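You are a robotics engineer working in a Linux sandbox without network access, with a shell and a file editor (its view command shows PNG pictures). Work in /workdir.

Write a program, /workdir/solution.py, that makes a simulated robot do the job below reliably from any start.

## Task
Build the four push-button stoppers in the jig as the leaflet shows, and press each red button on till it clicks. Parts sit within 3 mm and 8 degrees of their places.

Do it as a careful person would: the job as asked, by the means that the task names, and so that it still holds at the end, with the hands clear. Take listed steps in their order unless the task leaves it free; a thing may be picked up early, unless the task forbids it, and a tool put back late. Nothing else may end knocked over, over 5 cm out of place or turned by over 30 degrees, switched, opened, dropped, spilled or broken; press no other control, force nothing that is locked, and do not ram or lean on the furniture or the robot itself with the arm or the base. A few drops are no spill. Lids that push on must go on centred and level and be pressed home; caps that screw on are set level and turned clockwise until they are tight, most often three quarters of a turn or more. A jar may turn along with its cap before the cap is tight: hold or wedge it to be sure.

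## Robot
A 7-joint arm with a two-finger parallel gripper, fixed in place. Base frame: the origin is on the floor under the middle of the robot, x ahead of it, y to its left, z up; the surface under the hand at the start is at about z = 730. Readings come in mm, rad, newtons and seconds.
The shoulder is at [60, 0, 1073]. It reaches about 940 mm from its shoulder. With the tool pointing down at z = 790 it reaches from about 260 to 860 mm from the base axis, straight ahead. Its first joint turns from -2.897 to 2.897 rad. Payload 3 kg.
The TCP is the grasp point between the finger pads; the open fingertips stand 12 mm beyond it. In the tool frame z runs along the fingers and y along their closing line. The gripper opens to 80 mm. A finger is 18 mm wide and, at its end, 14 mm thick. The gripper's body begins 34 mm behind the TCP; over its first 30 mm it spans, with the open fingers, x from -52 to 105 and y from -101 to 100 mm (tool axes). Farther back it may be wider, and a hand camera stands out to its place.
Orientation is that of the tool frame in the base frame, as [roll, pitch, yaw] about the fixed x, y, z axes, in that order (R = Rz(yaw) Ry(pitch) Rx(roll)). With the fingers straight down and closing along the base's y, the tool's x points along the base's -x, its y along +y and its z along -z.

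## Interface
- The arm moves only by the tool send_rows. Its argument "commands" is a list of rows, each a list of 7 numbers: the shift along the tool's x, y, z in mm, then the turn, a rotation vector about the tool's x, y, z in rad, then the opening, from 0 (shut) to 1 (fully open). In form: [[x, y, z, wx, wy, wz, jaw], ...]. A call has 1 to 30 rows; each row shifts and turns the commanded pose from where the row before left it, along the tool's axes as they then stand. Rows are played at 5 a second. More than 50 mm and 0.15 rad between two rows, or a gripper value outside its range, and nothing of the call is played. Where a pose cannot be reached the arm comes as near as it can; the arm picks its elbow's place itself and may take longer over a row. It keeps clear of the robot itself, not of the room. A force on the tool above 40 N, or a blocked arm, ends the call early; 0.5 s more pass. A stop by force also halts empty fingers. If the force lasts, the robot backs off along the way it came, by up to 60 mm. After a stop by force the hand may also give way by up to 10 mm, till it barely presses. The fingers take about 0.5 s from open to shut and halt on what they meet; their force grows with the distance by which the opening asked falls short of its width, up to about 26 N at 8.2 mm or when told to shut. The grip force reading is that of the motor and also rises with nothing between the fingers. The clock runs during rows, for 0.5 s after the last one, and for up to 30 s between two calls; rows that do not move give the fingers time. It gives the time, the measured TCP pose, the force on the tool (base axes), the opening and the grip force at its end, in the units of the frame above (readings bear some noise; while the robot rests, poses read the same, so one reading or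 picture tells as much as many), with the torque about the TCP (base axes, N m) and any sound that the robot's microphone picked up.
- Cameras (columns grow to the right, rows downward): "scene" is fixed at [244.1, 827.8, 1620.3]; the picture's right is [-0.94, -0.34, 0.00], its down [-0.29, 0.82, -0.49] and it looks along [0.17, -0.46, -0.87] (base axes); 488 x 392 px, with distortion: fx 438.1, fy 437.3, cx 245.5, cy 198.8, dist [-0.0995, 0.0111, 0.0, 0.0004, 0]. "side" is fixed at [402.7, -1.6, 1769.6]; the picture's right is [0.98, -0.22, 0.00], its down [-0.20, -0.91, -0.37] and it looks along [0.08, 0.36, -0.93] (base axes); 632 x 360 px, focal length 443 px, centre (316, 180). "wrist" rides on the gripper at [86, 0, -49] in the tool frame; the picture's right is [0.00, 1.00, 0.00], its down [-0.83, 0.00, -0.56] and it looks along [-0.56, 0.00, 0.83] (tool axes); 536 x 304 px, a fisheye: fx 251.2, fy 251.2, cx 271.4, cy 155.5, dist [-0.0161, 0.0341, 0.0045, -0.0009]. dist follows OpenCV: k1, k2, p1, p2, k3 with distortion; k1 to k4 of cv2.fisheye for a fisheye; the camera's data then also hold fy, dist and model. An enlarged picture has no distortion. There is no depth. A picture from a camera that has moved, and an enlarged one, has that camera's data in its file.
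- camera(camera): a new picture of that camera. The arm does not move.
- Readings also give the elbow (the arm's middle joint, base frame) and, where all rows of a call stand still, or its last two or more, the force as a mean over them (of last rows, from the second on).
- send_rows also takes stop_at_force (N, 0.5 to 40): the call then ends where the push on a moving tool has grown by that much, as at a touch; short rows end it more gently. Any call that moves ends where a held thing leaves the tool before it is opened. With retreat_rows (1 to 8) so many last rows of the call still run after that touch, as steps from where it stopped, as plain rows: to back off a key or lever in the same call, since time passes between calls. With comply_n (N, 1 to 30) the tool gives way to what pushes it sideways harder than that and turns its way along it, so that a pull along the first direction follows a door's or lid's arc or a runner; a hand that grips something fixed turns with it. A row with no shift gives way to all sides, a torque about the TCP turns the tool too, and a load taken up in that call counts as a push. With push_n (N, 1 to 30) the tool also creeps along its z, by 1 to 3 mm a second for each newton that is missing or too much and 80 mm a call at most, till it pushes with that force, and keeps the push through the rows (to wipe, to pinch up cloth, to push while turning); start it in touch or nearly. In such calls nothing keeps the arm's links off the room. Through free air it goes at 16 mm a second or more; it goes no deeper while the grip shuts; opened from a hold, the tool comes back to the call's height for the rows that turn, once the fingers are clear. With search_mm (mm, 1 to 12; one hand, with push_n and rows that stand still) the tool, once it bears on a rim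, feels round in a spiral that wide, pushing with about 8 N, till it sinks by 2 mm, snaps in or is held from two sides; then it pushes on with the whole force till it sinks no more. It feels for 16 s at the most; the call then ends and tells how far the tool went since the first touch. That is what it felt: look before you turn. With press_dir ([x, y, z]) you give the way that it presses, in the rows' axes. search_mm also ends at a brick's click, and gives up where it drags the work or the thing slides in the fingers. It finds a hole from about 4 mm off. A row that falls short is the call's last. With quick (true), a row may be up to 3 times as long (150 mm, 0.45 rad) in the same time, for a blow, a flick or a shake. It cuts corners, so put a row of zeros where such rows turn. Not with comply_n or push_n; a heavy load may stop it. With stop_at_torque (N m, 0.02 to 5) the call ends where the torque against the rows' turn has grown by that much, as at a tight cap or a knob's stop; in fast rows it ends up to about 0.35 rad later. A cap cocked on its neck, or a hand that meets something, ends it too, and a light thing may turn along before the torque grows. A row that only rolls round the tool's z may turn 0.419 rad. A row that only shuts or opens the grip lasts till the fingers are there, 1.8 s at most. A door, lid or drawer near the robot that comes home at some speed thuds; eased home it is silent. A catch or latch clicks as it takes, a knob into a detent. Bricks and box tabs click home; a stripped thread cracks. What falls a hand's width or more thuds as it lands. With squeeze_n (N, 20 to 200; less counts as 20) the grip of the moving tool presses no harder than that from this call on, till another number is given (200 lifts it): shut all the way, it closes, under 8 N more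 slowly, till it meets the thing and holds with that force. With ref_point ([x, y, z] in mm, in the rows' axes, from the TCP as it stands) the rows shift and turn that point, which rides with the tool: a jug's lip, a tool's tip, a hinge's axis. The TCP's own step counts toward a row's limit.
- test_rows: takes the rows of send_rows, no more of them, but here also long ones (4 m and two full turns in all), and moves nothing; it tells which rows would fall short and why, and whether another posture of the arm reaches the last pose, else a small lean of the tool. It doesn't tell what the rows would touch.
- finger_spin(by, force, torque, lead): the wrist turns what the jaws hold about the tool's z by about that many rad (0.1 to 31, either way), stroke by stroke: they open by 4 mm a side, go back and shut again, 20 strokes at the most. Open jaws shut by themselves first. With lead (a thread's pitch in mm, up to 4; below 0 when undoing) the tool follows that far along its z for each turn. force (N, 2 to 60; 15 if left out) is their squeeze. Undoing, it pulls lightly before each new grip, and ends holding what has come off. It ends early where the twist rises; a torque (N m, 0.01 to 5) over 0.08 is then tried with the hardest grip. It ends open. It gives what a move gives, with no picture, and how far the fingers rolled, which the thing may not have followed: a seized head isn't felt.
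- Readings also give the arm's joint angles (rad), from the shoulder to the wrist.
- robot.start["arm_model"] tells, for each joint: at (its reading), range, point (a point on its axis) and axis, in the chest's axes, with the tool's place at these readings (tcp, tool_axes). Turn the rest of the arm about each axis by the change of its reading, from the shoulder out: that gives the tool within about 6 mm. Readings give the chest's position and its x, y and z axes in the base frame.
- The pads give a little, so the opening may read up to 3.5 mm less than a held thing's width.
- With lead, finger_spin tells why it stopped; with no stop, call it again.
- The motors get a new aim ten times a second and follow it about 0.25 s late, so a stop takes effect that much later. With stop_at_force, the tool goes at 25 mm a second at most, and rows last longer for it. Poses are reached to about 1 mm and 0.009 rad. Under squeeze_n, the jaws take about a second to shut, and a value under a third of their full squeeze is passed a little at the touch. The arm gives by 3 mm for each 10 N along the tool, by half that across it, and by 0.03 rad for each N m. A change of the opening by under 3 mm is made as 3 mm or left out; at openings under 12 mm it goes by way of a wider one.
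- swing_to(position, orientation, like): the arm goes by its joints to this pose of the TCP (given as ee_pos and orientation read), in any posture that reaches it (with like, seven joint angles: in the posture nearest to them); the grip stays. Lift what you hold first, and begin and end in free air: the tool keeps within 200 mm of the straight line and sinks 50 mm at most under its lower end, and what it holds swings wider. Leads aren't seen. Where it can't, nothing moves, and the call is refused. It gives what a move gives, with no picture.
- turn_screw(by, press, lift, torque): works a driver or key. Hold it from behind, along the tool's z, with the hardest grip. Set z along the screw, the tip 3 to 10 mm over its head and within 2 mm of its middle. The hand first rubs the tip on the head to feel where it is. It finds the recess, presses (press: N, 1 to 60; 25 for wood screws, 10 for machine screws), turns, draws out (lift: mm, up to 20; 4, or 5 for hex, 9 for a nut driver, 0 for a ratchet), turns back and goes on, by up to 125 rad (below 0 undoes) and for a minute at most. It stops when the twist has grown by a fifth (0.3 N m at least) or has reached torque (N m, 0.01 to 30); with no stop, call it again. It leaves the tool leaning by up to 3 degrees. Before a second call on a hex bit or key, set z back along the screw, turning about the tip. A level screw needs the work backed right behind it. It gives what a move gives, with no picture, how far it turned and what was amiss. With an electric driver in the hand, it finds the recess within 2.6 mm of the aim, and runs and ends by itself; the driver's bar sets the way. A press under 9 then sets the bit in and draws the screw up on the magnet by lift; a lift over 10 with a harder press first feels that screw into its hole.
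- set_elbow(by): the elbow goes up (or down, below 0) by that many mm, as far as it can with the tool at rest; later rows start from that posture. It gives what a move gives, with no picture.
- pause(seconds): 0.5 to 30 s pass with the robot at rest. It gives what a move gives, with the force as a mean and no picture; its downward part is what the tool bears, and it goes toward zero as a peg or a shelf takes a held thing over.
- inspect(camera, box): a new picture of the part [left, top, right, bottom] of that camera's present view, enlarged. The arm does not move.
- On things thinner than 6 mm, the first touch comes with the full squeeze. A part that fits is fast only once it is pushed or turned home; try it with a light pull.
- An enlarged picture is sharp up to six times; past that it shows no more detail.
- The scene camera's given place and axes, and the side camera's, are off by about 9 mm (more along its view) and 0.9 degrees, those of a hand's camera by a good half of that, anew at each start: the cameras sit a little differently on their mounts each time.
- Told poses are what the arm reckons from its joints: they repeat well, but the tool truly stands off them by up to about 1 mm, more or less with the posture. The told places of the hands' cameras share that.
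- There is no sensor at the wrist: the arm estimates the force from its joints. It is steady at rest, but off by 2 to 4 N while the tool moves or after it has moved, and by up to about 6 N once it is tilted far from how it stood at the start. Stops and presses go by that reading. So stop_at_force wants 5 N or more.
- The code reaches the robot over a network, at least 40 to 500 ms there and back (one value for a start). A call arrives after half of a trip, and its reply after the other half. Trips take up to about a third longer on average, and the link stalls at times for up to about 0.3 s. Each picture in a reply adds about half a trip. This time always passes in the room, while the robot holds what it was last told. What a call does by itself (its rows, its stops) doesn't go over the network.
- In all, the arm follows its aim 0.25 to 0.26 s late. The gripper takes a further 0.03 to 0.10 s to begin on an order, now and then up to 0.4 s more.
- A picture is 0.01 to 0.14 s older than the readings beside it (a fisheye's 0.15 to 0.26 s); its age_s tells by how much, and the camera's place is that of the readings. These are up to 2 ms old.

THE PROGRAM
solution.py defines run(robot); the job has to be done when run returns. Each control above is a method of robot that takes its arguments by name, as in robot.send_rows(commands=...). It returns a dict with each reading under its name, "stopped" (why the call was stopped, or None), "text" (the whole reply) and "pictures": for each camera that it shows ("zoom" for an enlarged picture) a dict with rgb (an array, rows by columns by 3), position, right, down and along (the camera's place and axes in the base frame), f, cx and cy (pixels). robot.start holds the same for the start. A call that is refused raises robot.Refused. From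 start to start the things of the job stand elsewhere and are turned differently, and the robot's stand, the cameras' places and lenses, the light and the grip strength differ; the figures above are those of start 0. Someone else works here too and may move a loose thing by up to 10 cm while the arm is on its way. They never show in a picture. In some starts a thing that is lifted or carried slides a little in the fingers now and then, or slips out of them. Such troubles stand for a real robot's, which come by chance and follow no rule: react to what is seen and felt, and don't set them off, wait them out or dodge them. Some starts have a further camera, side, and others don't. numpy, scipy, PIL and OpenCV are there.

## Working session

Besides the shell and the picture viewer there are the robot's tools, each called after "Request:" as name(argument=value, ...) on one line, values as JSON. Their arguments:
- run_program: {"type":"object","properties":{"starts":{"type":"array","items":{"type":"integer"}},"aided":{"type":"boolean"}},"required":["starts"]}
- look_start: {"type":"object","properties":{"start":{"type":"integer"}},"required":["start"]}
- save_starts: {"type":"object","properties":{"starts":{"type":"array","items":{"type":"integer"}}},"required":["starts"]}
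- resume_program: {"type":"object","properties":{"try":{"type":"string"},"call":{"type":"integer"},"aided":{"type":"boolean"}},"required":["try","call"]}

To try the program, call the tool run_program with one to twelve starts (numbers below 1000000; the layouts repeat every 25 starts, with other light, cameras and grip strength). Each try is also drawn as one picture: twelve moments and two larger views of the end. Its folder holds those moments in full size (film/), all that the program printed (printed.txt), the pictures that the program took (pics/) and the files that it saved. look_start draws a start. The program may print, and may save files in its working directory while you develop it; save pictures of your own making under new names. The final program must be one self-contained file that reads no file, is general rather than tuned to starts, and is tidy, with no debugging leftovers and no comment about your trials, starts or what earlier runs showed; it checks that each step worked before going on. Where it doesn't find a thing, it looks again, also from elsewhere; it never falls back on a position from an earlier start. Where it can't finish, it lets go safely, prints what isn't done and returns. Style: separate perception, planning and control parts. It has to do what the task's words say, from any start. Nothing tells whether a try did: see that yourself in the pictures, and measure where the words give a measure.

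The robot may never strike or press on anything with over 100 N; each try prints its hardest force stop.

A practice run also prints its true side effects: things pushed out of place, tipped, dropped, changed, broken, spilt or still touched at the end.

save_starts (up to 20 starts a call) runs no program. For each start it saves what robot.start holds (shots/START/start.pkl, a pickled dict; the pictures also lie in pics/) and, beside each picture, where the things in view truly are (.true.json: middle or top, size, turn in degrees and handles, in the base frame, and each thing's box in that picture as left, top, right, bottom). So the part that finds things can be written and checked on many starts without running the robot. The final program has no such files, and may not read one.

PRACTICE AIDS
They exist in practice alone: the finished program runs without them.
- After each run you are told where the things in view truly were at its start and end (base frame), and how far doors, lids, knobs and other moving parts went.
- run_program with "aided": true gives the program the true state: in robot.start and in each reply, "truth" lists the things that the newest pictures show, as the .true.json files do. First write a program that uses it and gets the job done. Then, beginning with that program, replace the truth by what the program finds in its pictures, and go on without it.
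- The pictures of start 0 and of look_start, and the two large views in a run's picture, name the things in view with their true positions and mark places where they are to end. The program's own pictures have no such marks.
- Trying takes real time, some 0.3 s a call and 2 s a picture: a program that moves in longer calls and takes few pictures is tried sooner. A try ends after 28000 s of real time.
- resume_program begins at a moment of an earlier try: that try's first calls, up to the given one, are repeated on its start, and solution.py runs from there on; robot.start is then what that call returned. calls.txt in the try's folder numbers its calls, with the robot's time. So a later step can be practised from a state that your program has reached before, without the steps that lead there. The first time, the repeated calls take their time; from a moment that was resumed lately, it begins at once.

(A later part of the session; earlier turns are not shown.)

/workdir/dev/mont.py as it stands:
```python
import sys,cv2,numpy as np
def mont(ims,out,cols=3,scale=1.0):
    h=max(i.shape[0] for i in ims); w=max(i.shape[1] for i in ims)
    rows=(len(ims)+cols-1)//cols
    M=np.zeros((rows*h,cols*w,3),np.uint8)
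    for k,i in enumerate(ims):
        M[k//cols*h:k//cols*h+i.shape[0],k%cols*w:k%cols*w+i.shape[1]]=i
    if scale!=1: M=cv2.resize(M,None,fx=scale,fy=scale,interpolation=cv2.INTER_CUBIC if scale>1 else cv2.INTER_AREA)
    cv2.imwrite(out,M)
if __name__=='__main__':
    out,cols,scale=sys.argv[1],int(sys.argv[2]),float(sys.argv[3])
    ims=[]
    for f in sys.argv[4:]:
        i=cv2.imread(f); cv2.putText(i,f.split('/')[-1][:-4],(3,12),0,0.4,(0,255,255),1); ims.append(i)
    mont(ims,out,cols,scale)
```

View /tmp/a.png

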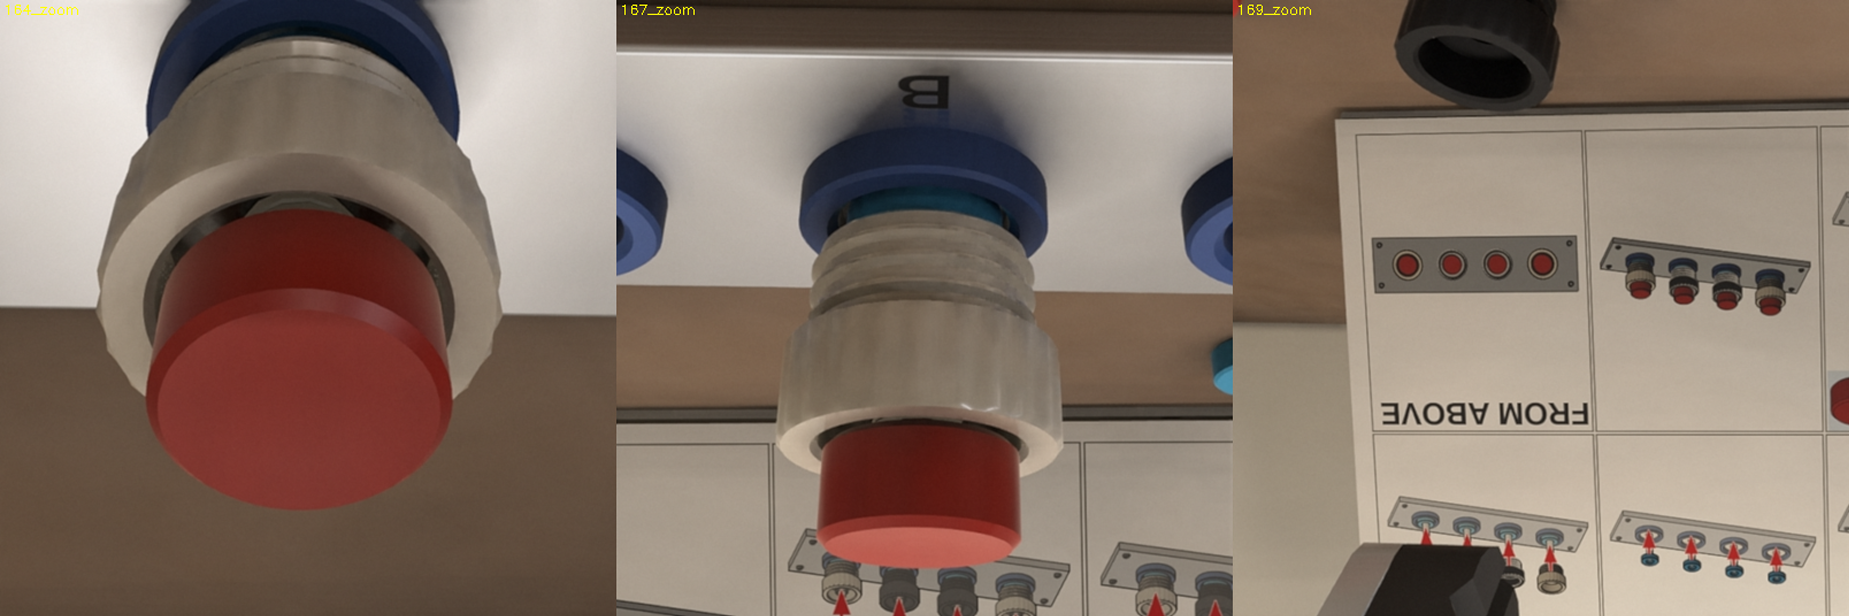

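```bash
cd /workdir && ls && ls dev && cat dev/cam.py dev/base.py
```

```text
dev
pics
runs
shots
solution.py
start0
base.py
cal0.pkl
calib0.py
cam.py
exp1.py
exp2.py
exp3.py
fit.py
mont.py
prof.py
import numpy as np, cv2
from scipy.spatial.transform import Rotation as Rot
HALF=0.5
class View:
    def __init__(s,pic,delta=None):
        s.pic=pic; s.rgb=np.asarray(pic['rgb']); s.h,s.w=s.rgb.shape[:2]
        s.f=np.array([pic['f'],pic.get('fy',pic['f'])]); s.c=np.array([pic['cx'],pic['cy']])-HALF
        s.model=pic.get('model'); s.dist=np.asarray(pic.get('dist',[0]*5),float)
        A=np.array([pic['right'],pic['down'],pic['along']],float).T
        u,_,vt=np.linalg.svd(A); s.R0=u@vt; s.p0=np.array(pic['position'],float)
        s.set(np.zeros(6) if delta is None else delta)
    def set(s,d):
        s.p=s.p0+s.R0@d[:3]; s.R=s.R0@Rot.from_rotvec(d[3:]).as_matrix(); return s
    def project(s,P):
        Q=(np.asarray(P,float)-s.p)@s.R
        if s.model=='fisheye':
            r=np.hypot(Q[...,0],Q[...,1])+1e-9; t=np.arctan2(r,Q[...,2]); k=s.dist; t2=t*t
            xy=Q[...,:2]*(t*(1+t2*(k[0]+t2*(k[1]+t2*(k[2]+t2*k[3]))))/r)[...,None]
            xy=np.where((t<1.4)[...,None],xy,1e3)
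        else:
            z=Q[...,2:]; xy=Q[...,:2]/np.maximum(z,1e-3)
            if s.model=='radial':
                k1,k2,p1,p2,k3=s.dist; x,y=xy[...,0],xy[...,1]; r2=x*x+y*y; g=1+r2*(k1+r2*(k2+r2*k3))
                xy=np.where((r2<1.2)[...,None],np.stack([x*g+2*p1*x*y+p2*(r2+2*x*x),y*g+p1*(r2+2*y*y)+2*p2*x*y],-1),1e3)
        return xy*s.f+s.c
    def ray(s,uv):
        uv=np.asarray(uv,float); sh=uv.shape[:-1]; xy=((uv-s.c)/s.f).reshape(-1,1,2)
        if s.model=='fisheye': xy=cv2.fisheye.undistortPoints(xy,np.eye(3),s.dist[:4])
        elif s.model=='radial': xy=cv2.undistortPoints(xy,np.eye(3),s.dist)
        d=np.concatenate([xy.reshape(*sh,2),np.ones((*sh,1))],-1)@s.R.T
        return d/np.linalg.norm(d,axis=-1,keepdims=True)
    def on_plane(s,uv,z):
        d=s.ray(uv); return s.p+d*((z-s.p[2])/d[...,2:])
    def sample(s,P,img=None):
        uv=s.project(P).astype(np.float32)
        return cv2.remap(s.rgb if img is None else img,uv[...,0],uv[...,1],cv2.INTER_LINEAR)
def grid(x0,x1,y0,y1,res,z):
    X,Y=np.meshgrid(np.arange(x0,x1,res),np.arange(y0,y1,res)); return np.stack([X,Y,np.full_like(X,z,dtype=float)],-1).astype(float)
def find_jig(view,pitch=75.0):
    res=3.0; G=grid(-150,1100,-900,1000,res,742)
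    im=view.sample(G).astype(np.float32)
    blue=np.clip((im[...,2]-0.5*(im[...,0]+im[...,1]))/(im.sum(-1)/3+25),0,0.6)
    k=np.hypot(*np.meshgrid(*[np.arange(-11,12)*res]*2))
    ring=((k>16)&(k<25)).astype(np.float32); off=((k<11)|((k>29)&(k<33))).astype(np.float32)
    resp=cv2.filter2D(blue,-1,ring/ring.sum()-off/off.sum())
    best=(-1,)
    idx=np.argwhere((resp==cv2.dilate(resp,np.ones((9,9))))&(resp>0.03))
    idx=idx[np.argsort(-resp[tuple(idx.T)])][:12]
    P=G[tuple(idx.T)][:,:2]
    for i in range(len(P)):
        for j in range(i):
            d=P[j]-P[i]; L=np.linalg.norm(d)
            if abs(L-3*pitch)>30: continue
            Q=P[i]+np.outer(np.arange(4)/3,d)
            sc=np.mean([resp[int(round((q[1]+900)/res)),int(round((q[0]+150)/res))] for q in Q])
            if sc>best[0]: best=(sc,Q)
    return best
import numpy as np, cv2, pickle
from scipy.spatial.transform import Rotation as Rot
LOG=open('log.txt','w')
def RofO(o): return Rot.from_euler('xyz',o).as_matrix()
def down(yaw,pitch=0.0):
    # camera looks out along azimuth yaw; pitch>0 tilts the fingers outward
    return Rot.from_euler('z',yaw).as_matrix()@Rot.from_euler('y',-pitch).as_matrix()@np.diag([-1.,1,-1])
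class Arm:
    def __init__(s,robot):
        s.r=robot; s.last=robot.start; s.p=np.array(robot.start['ee_pos'],float); s.R=RofO(robot.start['orientation']); s.jaw=min(1,robot.start['grip_width']/80); s.log=[]
    def go(s,p,R=None,jaw=None,step=45,rstep=0.14,extra=1,**kw):
        p=np.array(p,float); R=s.R if R is None else R
        if jaw is not None: s.jaw=jaw
        rv=Rot.from_matrix(s.R.T@R).as_rotvec()
        n=max(1,int(np.ceil(max(np.linalg.norm(p-s.p)/step,np.linalg.norm(rv)/rstep))))
        rows=[];Rc=s.R;d=(p-s.p)/n
        for i in range(n):
            rows.append([*(Rc.T@d),*(rv/n),s.jaw]); Rc=Rc@Rot.from_rotvec(rv/n).as_matrix()
        rows+= [[0,0,0,0,0,0,s.jaw]]*extra
        for i in range(0,len(rows),30):
            s.last=s.r.send_rows(commands=[[float(x) for x in r] for r in rows[i:i+30]],**kw)
            if s.last['stopped']: break
        s.p=p;s.R=R
        l=s.last
        e=np.array(l['ee_pos'])-p; er=Rot.from_matrix(RofO(l['orientation'])@R.T).as_rotvec()
        print(file=LOG,*('go',np.round(p,1),'err',np.round(e,2),np.round(er,4),'F',l['ft_force'],'w',l['grip_width'],l['grip_force'],l['stopped'],'t',l['clock'],))
        if l['stopped']:
            s.p=np.array(l['ee_pos'],float); s.R=RofO(l['orientation'])
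        return l
    def pic(s,box=None,cam='wrist'):
        r=s.r.camera(camera=cam) if box is None else s.r.inspect(camera=cam,box=[float(b) for b in box])
        p=r['pictures'][cam if box is None else 'zoom']
        s.log.append(dict(pic=p,ee=s.last['ee_pos'],o=s.last['orientation'],q=s.last['joint angles'],truth=r.get('truth'),box=box,w=s.last['grip_width']))
        return p
    def save(s): pickle.dump(s.log,open('log.pkl','wb'))
class Eye:
    def __init__(s,arm):
        s.a=arm; st=arm.r.start; s.w=dict(arm.r.camera(camera='wrist')['pictures']['wrist']); v=View(s.w); R=RofO(st['orientation'])
        s.t=R.T@(v.p-st['ee_pos']); s.M=R.T@v.R
    def now(s):
        v=View(s.w); R=RofO(s.a.last['orientation']); v.p=s.a.last['ee_pos']+R@s.t; v.R=R@s.M; return v
    def zoom(s,P,margin=6,tag=None):
        uv=s.now().project(np.array(P,float).reshape(-1,3)); lo=np.clip(uv.min(0)-margin,0,[535,303]); hi=np.clip(uv.max(0)+margin,1,[536,304])
        p=s.a.pic([*lo,*hi]); s.a.log[-1]['tag']=tag; return p
    def full(s,tag=None):
        p=s.a.pic(); s.a.log[-1]['tag']=tag; return p
    def pose(s,target,R,dist,ang=0.0):
        d=R@s.M@np.array([0,np.sin(ang),np.cos(ang)]); return np.array(target)-d*dist-R@s.t
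```

```bash
cd /workdir && cat dev/fit.py dev/exp3.py; cat dev/calib0.py
```

```text
class Solid:
    """A solid of revolution; the profile runs anticlockwise in (r, z)."""
    def __init__(s,profile,zmin=-1e9):
        s.profile=np.array(profile,float); s.radius,s.height=s.profile.max(0); s.zmin=zmin
        s.mask=np.zeros((int(s.height*10)+2,int(s.radius*10)+2),np.uint8)
        cv2.fillPoly(s.mask,[np.round(s.profile*160).astype(np.int32)],1,shift=4)
        s.mask=cv2.erode(s.mask,np.ones((3,3),np.uint8))
    def inside(s,P):
        r=np.round(np.hypot(P[...,0],P[...,1])*10).astype(int); z=np.round(P[...,2]*10).astype(int)
        ok=(z>0)&(z<s.mask.shape[0])&(r<s.mask.shape[1])
        return ok&(s.mask[np.clip(z,0,s.mask.shape[0]-1),np.minimum(r,s.mask.shape[1]-1)]>0)
    def edges(s,eye,step=1.0):
        P,T=[],[]; pr=s.profile; az=np.arctan2(eye[1],eye[0]); rho=np.hypot(eye[0],eye[1])
        for i,(r,z) in enumerate(pr):
            r2,z2=pr[(i+1)%len(pr)]
            if r<=0: continue
            if z>=s.zmin:
                t=np.linspace(0,2*np.pi,max(12,int(2*np.pi*r/step)),endpoint=False)
                P.append(np.stack([r*np.cos(t),r*np.sin(t),z+0*t],1)); T.append(np.stack([-np.sin(t),np.cos(t),0*t],1))
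            if z2-z>2.5 and r2==r and rho>r:
                zz=np.arange(z+step,z2-step/2,step); zz=zz[zz>=s.zmin]
                for t in az+np.array([-1,1])*np.arccos(r/rho):
                    P.append(np.stack([r*np.cos(t)+0*zz,r*np.sin(t)+0*zz,zz],1)); T.append(np.tile([0,0,1.],(len(zz),1)))
        P,T=np.vstack(P),np.vstack(T); d=eye-P; d/=np.linalg.norm(d,axis=1,keepdims=True)
        seen=~s.inside(P[:,None]+d[:,None]*(0.25*1.12**np.arange(50))[:,None]).any(1)
        return P[seen],T[seen]
STEM=Solid([(0,0),(15.4,0),(16,0.6),(16,4),(5.8,4),(5.8,42.2),(5.2,43),(4.8,43),(4.8,54.6),(3.4,56),(0,56)])
TIP=Solid(STEM.profile,zmin=41)
SEAL=Solid([(7.4,0),(14.2,0),(15,0.8),(15,8.2),(14.2,9),(7.4,9),(6.4,8),(6.4,1)])
BODY=Solid([(6.3,0),(19,0),(20.5,2),(20.5,19),(24,19),(25,20),(25,37),(24,38),(18.9,38),(17.7,36.8),(17.7,22),(6.3,22)],zmin=21)
class Helix:
    radius,height=8.0,13.6
    def __init__(s,phase): s.phase=phase
    def edges(s,eye,step=1.0):
        t=np.arange(0,5,step/40); a=2*np.pi*t+s.phase
        z=6.8+np.sign(t-2.5)*np.interp(abs(t-2.5),[0,.25,.75,1.25,1.75,2.25,2.5],[0,.8,2.35,3.8,5.15,5.8,6.0])
        C=np.stack([7.1*np.cos(a),7.1*np.sin(a),z],1); T=np.gradient(C,axis=0); T/=np.linalg.norm(T,axis=1,keepdims=True)
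        d=eye-C; d/=np.linalg.norm(d,axis=1,keepdims=True); n=np.cross(T,d); n/=np.linalg.norm(n,axis=1,keepdims=True)
        P=np.vstack([C+0.72*n,C-0.72*n]); T=np.vstack([T,T]); d=np.vstack([d,d])
        D=C[None]-P[:,None]; al=(D*d[:,None]).sum(-1); off=np.linalg.norm(D-al[...,None]*d[:,None],axis=-1)
        ok=~((al>1.5)&(off<0.7)).any(1)
        return P[ok],T[ok]
SPRING=Helix(0)
BUTTON=Solid([(0,0),(15.6,0),(17,1.4),(17,15.5),(15.4,17),(0,17)])
def gradients(v,sigma):
    I=cv2.GaussianBlur(np.log(v.rgb.astype(np.float32)+20),(0,0),sigma)
    return np.concatenate([cv2.Sobel(I,-1,1,0),cv2.Sobel(I,-1,0,1)],-1)*(sigma/8)
def strength(G,uv,n):
    uv=uv.astype(np.float32); gx=cv2.remap(np.ascontiguousarray(G[...,:3]),uv[...,0],uv[...,1],cv2.INTER_LINEAR); gy=cv2.remap(np.ascontiguousarray(G[...,3:]),uv[...,0],uv[...,1],cv2.INTER_LINEAR)
    return np.linalg.norm(gx*n[...,:1]+gy*n[...,1:],axis=-1)
def normals(v,P,T):
    uv=v.project(P); t=v.project(P+0.1*T)-uv; t/=np.linalg.norm(t,axis=-1,keepdims=True)+1e-9
    return uv,np.stack([t[...,1],-t[...,0]],-1)
def fingers_hide(P,eye,tool,width):
    p,R=tool; Q=(P-p)@R; e=(eye-p)@R
    S=Q[:,None]+(e-Q)[:,None]*np.linspace(0,1,120)[:,None]
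    y=np.abs(S[...,1])-width/2
    return ((np.abs(S[...,0])<10.5)&(S[...,2]<13)&(y>-0.5)&(y<15+np.clip(-S[...,2]-6,0,15))).any(1)
def fit1(v,solid,foot,reach,free=(0,1),R=np.eye(3),hide=None,show=None):
    foot=np.array(foot,float); scale=v.f[0]/np.linalg.norm(foot-v.p)
    def pts(foot,R,step):
        P,T=solid.edges((v.p-foot)@R,step); P,T=P@R.T,T@R.T
        uv=v.project(P+foot); ok=(uv>3).all(1)&(uv<[v.w-4,v.h-4]).all(1)
        if hide is not None: ok&=~fingers_hide(P+foot,v.p,*hide)
        return P[ok],T[ok]
    for rr in (reach,reach/5):
        res=rr/10; P,T=pts(foot,R,1.5); G=gradients(v,max(1,res*scale*0.6)); _,n=normals(v,P+foot,T)
        D=np.stack(np.meshgrid(*[np.arange(-10,11)*res]*2,[0.]),-1).reshape(-1,1,3)
        g=strength(G,v.project(P+foot+D),n[None]); foot=foot+D[(g/(g+0.04)).mean(1).argmax(),0]
    G=gradients(v,1.0); free=list(free); mid=np.array([0,0,solid.height/2])
    for rng in (4,3,2,2,1.5,1.5):
        P,T=pts(foot,R,0.7); uv,n=normals(v,P+foot,T); s=np.arange(-2*rng,2*rng+.1,.25)
        g=strength(G,uv[:,None]+n[:,None]*s[:,None],n[:,None])
        pk=(g[:,1:-1]>=g[:,:-2])&(g[:,1:-1]>g[:,2:]); w=g[:,1:-1]/(g[:,1:-1]+0.03); k=(pk*w*np.exp(-0.5*(s[1:-1]/rng)**2)).argmax(1); i=np.arange(len(k))
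        e=s[1:-1][k]; w=(pk*w)[i,k]**2/(1+(2*e/rng)**2)
        J=np.stack([((v.project(P+foot+0.01*d)-uv)*n).sum(1)*100 for d in [*np.eye(3),*[np.cross(a,P-R@mid) for a in np.eye(3)[:2]]]],1)[:,free]
        dx=np.zeros(5); dx[free]=np.linalg.solve(J.T@(J*w[:,None])+np.eye(len(free)),J.T@(w*e))
        c=foot+R@mid+dx[:3]; R=Rot.from_rotvec([dx[3],dx[4],0]).as_matrix()@R; foot=c-R@mid
    score=np.mean((np.abs(e)<1.5)&(g[i,k+1]>0.015)&pk[i,k])
    if show is not None:
        im=cv2.resize(v.rgb[...,::-1],None,fx=1.5,fy=1.5,interpolation=cv2.INTER_CUBIC)
        for q in uv: cv2.circle(im,tuple(np.round((q*1.5+.25)*16).astype(int)),12,(0,255,0),-1,shift=4)
        show.append(im)
    return foot,R[:,2],score

def fit(v,solid,*a,show=None,**k):
    if solid is not SPRING: return fit1(v,solid,*a,show=show,**k)
    out=[]
    for ph in np.arange(8)*np.pi/4:
        im=[]; out.append((fit1(v,Helix(ph),*a,show=im,**k),im,ph))
    b=max(out,key=lambda o:o[0][2])
    if 'VERB' in globals(): print([(round(np.degrees(o[2])),round(o[0][2],2),o[0][0].round(1).tolist()) for o in out])
    if show is not None: show+=b[1]
    return b[0]
DELTA=np.array([0.74,-3.84,-7.74,*np.radians([0.08,0.05,-0.87])])
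def log(*a): print(*a,file=LOG,flush=True)
class X:
    def __init__(s,robot):
        s.a=Arm(robot); s.e=Eye(s.a); s.k=0; s.robot=robot
    def tcp(s): return np.array(s.a.last['ee_pos']),RofO(s.a.last['orientation'])
    def exact(s,p,R=None,n=3):
        a=s.a; p=np.array(p,float); R=a.R if R is None else R
        a.go(p,R)
        for i in range(n):
            q,Q=s.tcp(); e=p-q
            log('   resid',e.round(2),Rot.from_matrix(R@Q.T).as_rotvec().round(4))
            if np.abs(e).max()<0.25: break
            a.go(a.p+e)
    def see(s,solid,foot,reach,free=(0,1),held=False,name=''):
        foot=np.array(foot,float); r=solid.radius+reach if solid is not TIP else 14
        z0=0 if solid is not TIP else 35
        p=s.e.zoom([foot+[i*r,j*r,k] for i in (-1,1) for j in (-1,1) for k in (z0,solid.height)],8,name); ims=[]
        f,ax,sc=fit(View(p,DELTA),solid,foot,reach,free,hide=(s.tcp(),s.a.last['grip_width']),show=ims)
        s.k+=1; cv2.imwrite(f'v{s.k:02d}_{name}.png',ims[0]); q,Q=s.tcp()
        log('SEE',name,f.round(2),ax.round(3),round(sc,2),'in tool',((f-q)@Q).round(2)); return f
    def touch(s,dz,force,step=1.0,**kw):
        a=s.a; n=int(np.ceil(dz/step)); l=a.r.send_rows(commands=[[0,0,dz/n,0,0,0,a.jaw]]*n,stop_at_force=force,**kw); a.last=l; a.p=s.tcp()[0]
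        log('TOUCH',l['text'].replace('\n',' | ')); return l
def run(robot):
    x=X(robot); a=x.a; az=np.radians(45); R=down(az); A=np.array([481.21,364.7])+37.5*np.array([-0.7071,0.7071]); A=np.array([*A,740])

    a.jaw=0
    def show(l): log('R',l['clock'],l['ee_pos'],l['ft_force'],l.get('mean force'),l['stopped'],[k for k in l if k not in a.r.start],l['text'].split('chest axes')[1].split('\n')[1:]); a.last=l
    x.exact([454.6,391.6,821.5],R)
    for f in (10,20,25,30,30):
        show(robot.send_rows(commands=[[0,0,0,0,0,0,0]]*15,push_n=f))
    for i in range(6):
        show(robot.send_rows(commands=[[0,0,1,0,0,0,0]]+[[0,0,0,0,0,0,0]]*3))
    a.p=x.tcp()[0]
    a.go([*a.p[:2],845],extra=3); a.go(a.p,jaw=1,extra=3); x.see(BUTTON,A+[0,0,49],2,(0,1,2),name='b_done')
    R=down(az,np.radians(25)); a.go([400,340,840],R); x.e.zoom([A+[i*30,j*30,k] for i in (-1,1) for j in (-1,1) for k in (0,65)])
    a.go([440,330,950],down(az,np.radians(30))); 
    u=np.array([.7071,-.7071,0]); n=np.array([.7071,.7071,0]); c=np.array([481,365,0])
    x.e.zoom([c+u*i+n*200+[0,0,k] for i in (10,230) for k in (760,850)])
    a.save()
import sys; sys.path.insert(0,'dev')
from cam import *
import pickle,glob
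from scipy.optimize import least_squares
from scipy.ndimage import map_coordinates
from mont import mont
def circ(c,r,t): return np.stack([c[0]+r*np.cos(t),c[1]+r*np.sin(t),np.full_like(t,c[2])],-1)
def model(x,g,v):
    # x: jig cx,cy,z(top),yaw ; g: pitch, Ro, Ri, h, chamfer_out, chamfer_in
    P=[];N=[];S=[]
    t=np.linspace(0,2*np.pi,72,endpoint=False)
    for k in range(4):
        c=np.array([x[0]+(k-1.5)*g[0]*np.cos(x[3]),x[1]+(k-1.5)*g[0]*np.sin(x[3]),x[2]])
        d=v.p[:2]-c[:2]; a0=np.arctan2(d[1],d[0])
        near=np.linspace(-1.2,1.2,24)
        for r,z,tt,sg in ((g[1],-g[4],a0+np.pi+near,1),(g[1],-g[3],a0+near,1),(g[2],-g[5],a0+near*0.6,-1),(g[2],-g[3],a0+np.pi+near*0.6,-1)):
            P.append(circ(c+[0,0,z],r,tt)); N.append(sg*np.stack([np.cos(tt),np.sin(tt),0*tt],-1))
    return np.vstack(P),np.vstack(N)
def run(f,g,free,show=None):
    L=pickle.load(open(f,'rb')); V=[View(l['pic']) for l in L if l['tag']=='cal']
    Q=find_jig(V[1])[1]; d=Q[3]-Q[0]; x=np.array([*Q.mean(0),745,np.arctan2(d[1],d[0])]); delta=np.zeros(6); g=np.array(g,float)
    F=[]
    for v in V:
        im=v.rgb.astype(np.float32); F.append(cv2.GaussianBlur(im[...,0]+im[...,1],(0,0),0.7))
    off=[]
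    for v in V:
        im=v.rgb.astype(np.float32); b=np.clip((im[...,2]-0.5*(im[...,0]+im[...,1]))/(im.sum(-1)/3+25),0,0.3)
        t=np.linspace(0,6.28,24); P=np.vstack([circ([x[0]+(k-1.5)*75*np.cos(x[3]),x[1]+(k-1.5)*75*np.sin(x[3]),742],21,t) for k in range(4)])
        uv=v.project(P); D=np.stack(np.meshgrid(np.arange(-30,31),np.arange(-30,31)),-1).reshape(-1,1,2); b=cv2.GaussianBlur(b,(0,0),3)
        s=map_coordinates(b,(uv+D)[...,::-1].transpose(2,0,1),order=1).mean(1); off.append((P,uv+D[s.argmax()]))
    def r0(p):
        return np.concatenate([(v.set(p[:6]).project(P+p[6:9])-uv).ravel() for v,(P,uv) in zip(V,off)]+[p[:3]*0.3,p[3:6]*200])
    p=least_squares(r0,np.zeros(9)).x; delta=p[:6]; x[:3]=np.array([x[0],x[1],745])+p[6:9]
    for rng in (8,5,3,2,2):
        obs=[]
        for v,I in zip(V,F):
            v.set(delta); P,N=model(x,g,v); uv=v.project(P); T=np.cross([0,0,1.],N); tt=v.project(P+0.1*T)-uv; n=np.stack([tt[:,1],-tt[:,0]],-1); n/=np.linalg.norm(n,axis=1,keepdims=True)
            n*=np.sign(((v.project(P+0.1*N)-uv)*n).sum(1))[:,None]
            s=np.arange(-rng-.5,rng+.51,.25); S=uv[:,None]+n[:,None]*s[None,:,None]
            prof=map_coordinates(I,S[...,::-1].transpose(2,0,1),order=3); dp=prof[:,4:]-prof[:,:-4]; k=dp.argmax(1); ok=(k>0)&(k<dp.shape[1]-1)&(dp.max(1)>20)&(uv.min(1)>10)&(uv.max(1)<526)
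            obs.append((uv+n*s[2:-2][k][:,None],n,ok))
        def res(p):
            gg=g.copy(); gg[free]=p[10:]
            return np.concatenate([(((v.set(p[:6]).project(model(p[6:10],gg,v)[0])-o)*n).sum(1))[ok] for v,(o,n,ok) in zip(V,obs)])
        r=least_squares(res,np.r_[delta,x,g[free]],loss='soft_l1',f_scale=0.5); delta=r.x[:6]; x=r.x[6:10]; g[free]=r.x[10:]
    if show:
        ims=[]
        for v in V:
            im=cv2.resize(v.rgb[...,::-1],None,fx=2,fy=2,interpolation=cv2.INTER_CUBIC)
            for q in v.project(model(x,g,v)[0]): cv2.circle(im,tuple(np.round((q*2+.5)*16).astype(int)),12,(0,255,0),-1,shift=4)
            ims.append(im[380:700])
        mont(ims,show,2,0.9)
    print(f[5:16],'d',delta[:3].round(2),np.degrees(delta[3:]).round(2),'x',x.round(2),'g',g.round(2),'rms',np.sqrt(np.mean(r.fun**2)).round(2))
    return delta,x
if __name__=='__main__':
    out={}
    for i,f in enumerate(sorted(glob.glob('runs/00[45]*/log.pkl'))):
        out[f]=run(f,[75,24.5,17,9,0.7,1.5],[0,1,2,3,5],'/tmp/a.png' if i==0 else None)
    pickle.dump(out,open('dev/cal0.pkl','wb'))
```

```bash
cd /workdir && ls runs/010_start0 runs/010_start0/pics runs/009_start0; cat runs/010_start0/log.txt; cat runs/010_start0/printed.txt; sed -n 95,140p runs/009_start0/calls.txt | cut -c1-250
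```

```text
runs/009_start0:
calls.txt
film
film.png
log.pkl
log.txt
pics
printed.txt
solution.py
v01_spring.png
v02_held_spring.png
v03_spring_over.png
v04_spring_in.png
v05_button.png
v06_held_button.png
v07_b_over.png
v08_b_touch.png
v09_b_on.png
v10_b_done.png
v11_body.png

runs/010_start0:
calls.txt
film
film.png
log.pkl
log.txt
pics
printed.txt
solution.py
v01_b_done.png

runs/010_start0/pics:
143_wrist.json
143_wrist.png
164_zoom.json
164_zoom.png
167_zoom.json
167_zoom.png
169_zoom.json
169_zoom.png
go [454.6 391.6 821.5] err [0.7 0.3 0.3] [-0.0011  0.0017  0.0052] F [-1.3, 1.6, 0.1] w 0.0 16.3 None t 163.9
   resid [-0.7 -0.3 -0.3] [ 0.0011 -0.0017 -0.0052]
go [453.9 391.3 821.2] err [ 0.3  0.2 -0.2] [-0.0011  0.0017  0.0052] F [-2.3, 1.9, -1.5] w 0.0 16.9 None t 165.0
   resid [0.4 0.1 0.5] [ 0.0011 -0.0017 -0.0052]
go [454.3 391.4 821.7] err [-0.  -0.1  0.2] [-0.0011  0.0017  0.0052] F [-2.7, 2.4, -0.5] w 0.0 16.7 None t 166.0
   resid [ 0.3  0.3 -0.4] [ 0.0011 -0.0017 -0.0052]
go [454.6 391.7 821.3] err [0.5 0.1 0.6] [-0.0011  0.0017  0.0052] F [-1.6, 2.2, -0.6] w 0.0 16.4 None t 167.1
R 170.7 [455.4, 392.4, 819.5] [-2.3, 1.3, 8.8] [-2.21, 0.71, 9.45] None [] []
R 174.4 [455.9, 392.7, 819.3] [-3.5, -1.6, 19.2] [-3.24, -1.68, 19.38] None [] []
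R 178.1 [456.2, 393.1, 819.2] [-4.9, -2.8, 25.0] [-5.02, -2.96, 24.86] None [] []
R 181.7 [456.6, 393.3, 819.2] [-7.3, -3.0, 29.7] [-7.11, -3.05, 29.55] None [] []
R 185.4 [456.6, 393.3, 819.2] [-7.3, -3.0, 29.8] [-7.27, -3.0, 29.78] None [] []
R 186.8 [456.6, 393.3, 819.1] [-7.8, -3.2, 31.9] [-7.73, -3.2, 32.02] None [] []
R 188.3 [456.7, 393.3, 819.1] [-8.2, -3.6, 34.2] [-8.17, -3.54, 34.23] None [] []
R 189.8 [456.7, 393.4, 819.2] [-8.8, -4.0, 36.4] [-8.69, -4.08, 36.44] None [] []
R 190.7 [458.2, 394.4, 819.6] [-2.7, 2.1, 2.7] None stopped in row 2: the force on the tool passed its limit at 41 N (the readings are from after the stop); the commanded pose is now the measured one ['stops so far', 'stopped in row 2'] ['stops so far: 1, the hardest at 41 N', 'stopped in row 2: the force on the tool passed its limit at 41 N (the readings are from after the stop); the commanded pose is now the measured one']
R 192.2 [458.1, 394.3, 819.5] [-3.3, 1.2, 6.5] [-3.18, 1.27, 6.42] None ['stops so far'] ['stops so far: 1, the hardest at 41 N']
R 193.6 [457.9, 394.3, 819.4] [-2.9, 1.2, 8.4] [-2.92, 1.13, 8.4] None ['stops so far'] ['stops so far: 1, the hardest at 41 N']
go [457.9 394.3 845. ] err [-0.6 -0.7 -3.1] [ 0.001  -0.0018  0.0032] F [-1.3, 1.3, 2.4] w 0.0 0.2 None t 195.1
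go [457.9 394.3 845. ] err [-0.6 -0.6 -3. ] [ 0.001  -0.0018  0.0032] F [-1.4, 1.4, 2.4] w 79.5 0.0 None t 196.9
SEE b_done [455.48 391.76 790.85] [0. 0. 1.] 0.95 in tool [ 2.760e+00 -4.000e-02  5.114e+01]
go [400. 340. 840.] err [ 0.2 -0.9 -2.7] [-0.0006 -0.0001  0.0049] F [-0.5, 1.5, -1.4] w 79.5 0.1 None t 199.0
go [440. 330. 950.] err [ 0.2 -0.1 -2.6] [ 0.     -0.002   0.0084] F [-1.4, 1.2, -0.8] w 79.5 0.1 None t 201.0
95 136.5 s send_rows
96 138.2 s send_rows
97 138.3 s inspect
98 139.6 s send_rows
99 140.7 s send_rows
100 141.7 s send_rows
101 142.8 s send_rows
102 143.9 s send_rows
103 145.9 s send_rows
104 147.6 s send_rows
105 147.7 s inspect
106 149.4 s send_rows
107 150.4 s send_rows
108 151.5 s send_rows
109 151.7 s inspect
110 157.1 s send_rows
111 157.2 s inspect
112 159.1 s send_rows
113 160.3 s send_rows
114 160.5 s inspect
115 162.6 s send_rows
116 163.7 s send_rows
117 164.7 s send_rows
118 165.8 s send_rows
119 166.8 s send_rows
120 168.1 s send_rows
121 169.3 s send_rows
122 170.6 s send_rows
123 171.9 s send_rows
124 173.1 s send_rows
125 174.4 s send_rows
126 175.7 s send_rows
127 176.9 s send_rows
128 178.2 s send_rows
129 179.4 s send_rows
130 180.7 s send_rows
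131 182.2 s send_rows
132 182.3 s inspect
133 182.7 s inspect
134 184.7 s send_rows
135 184.9 s inspect
```

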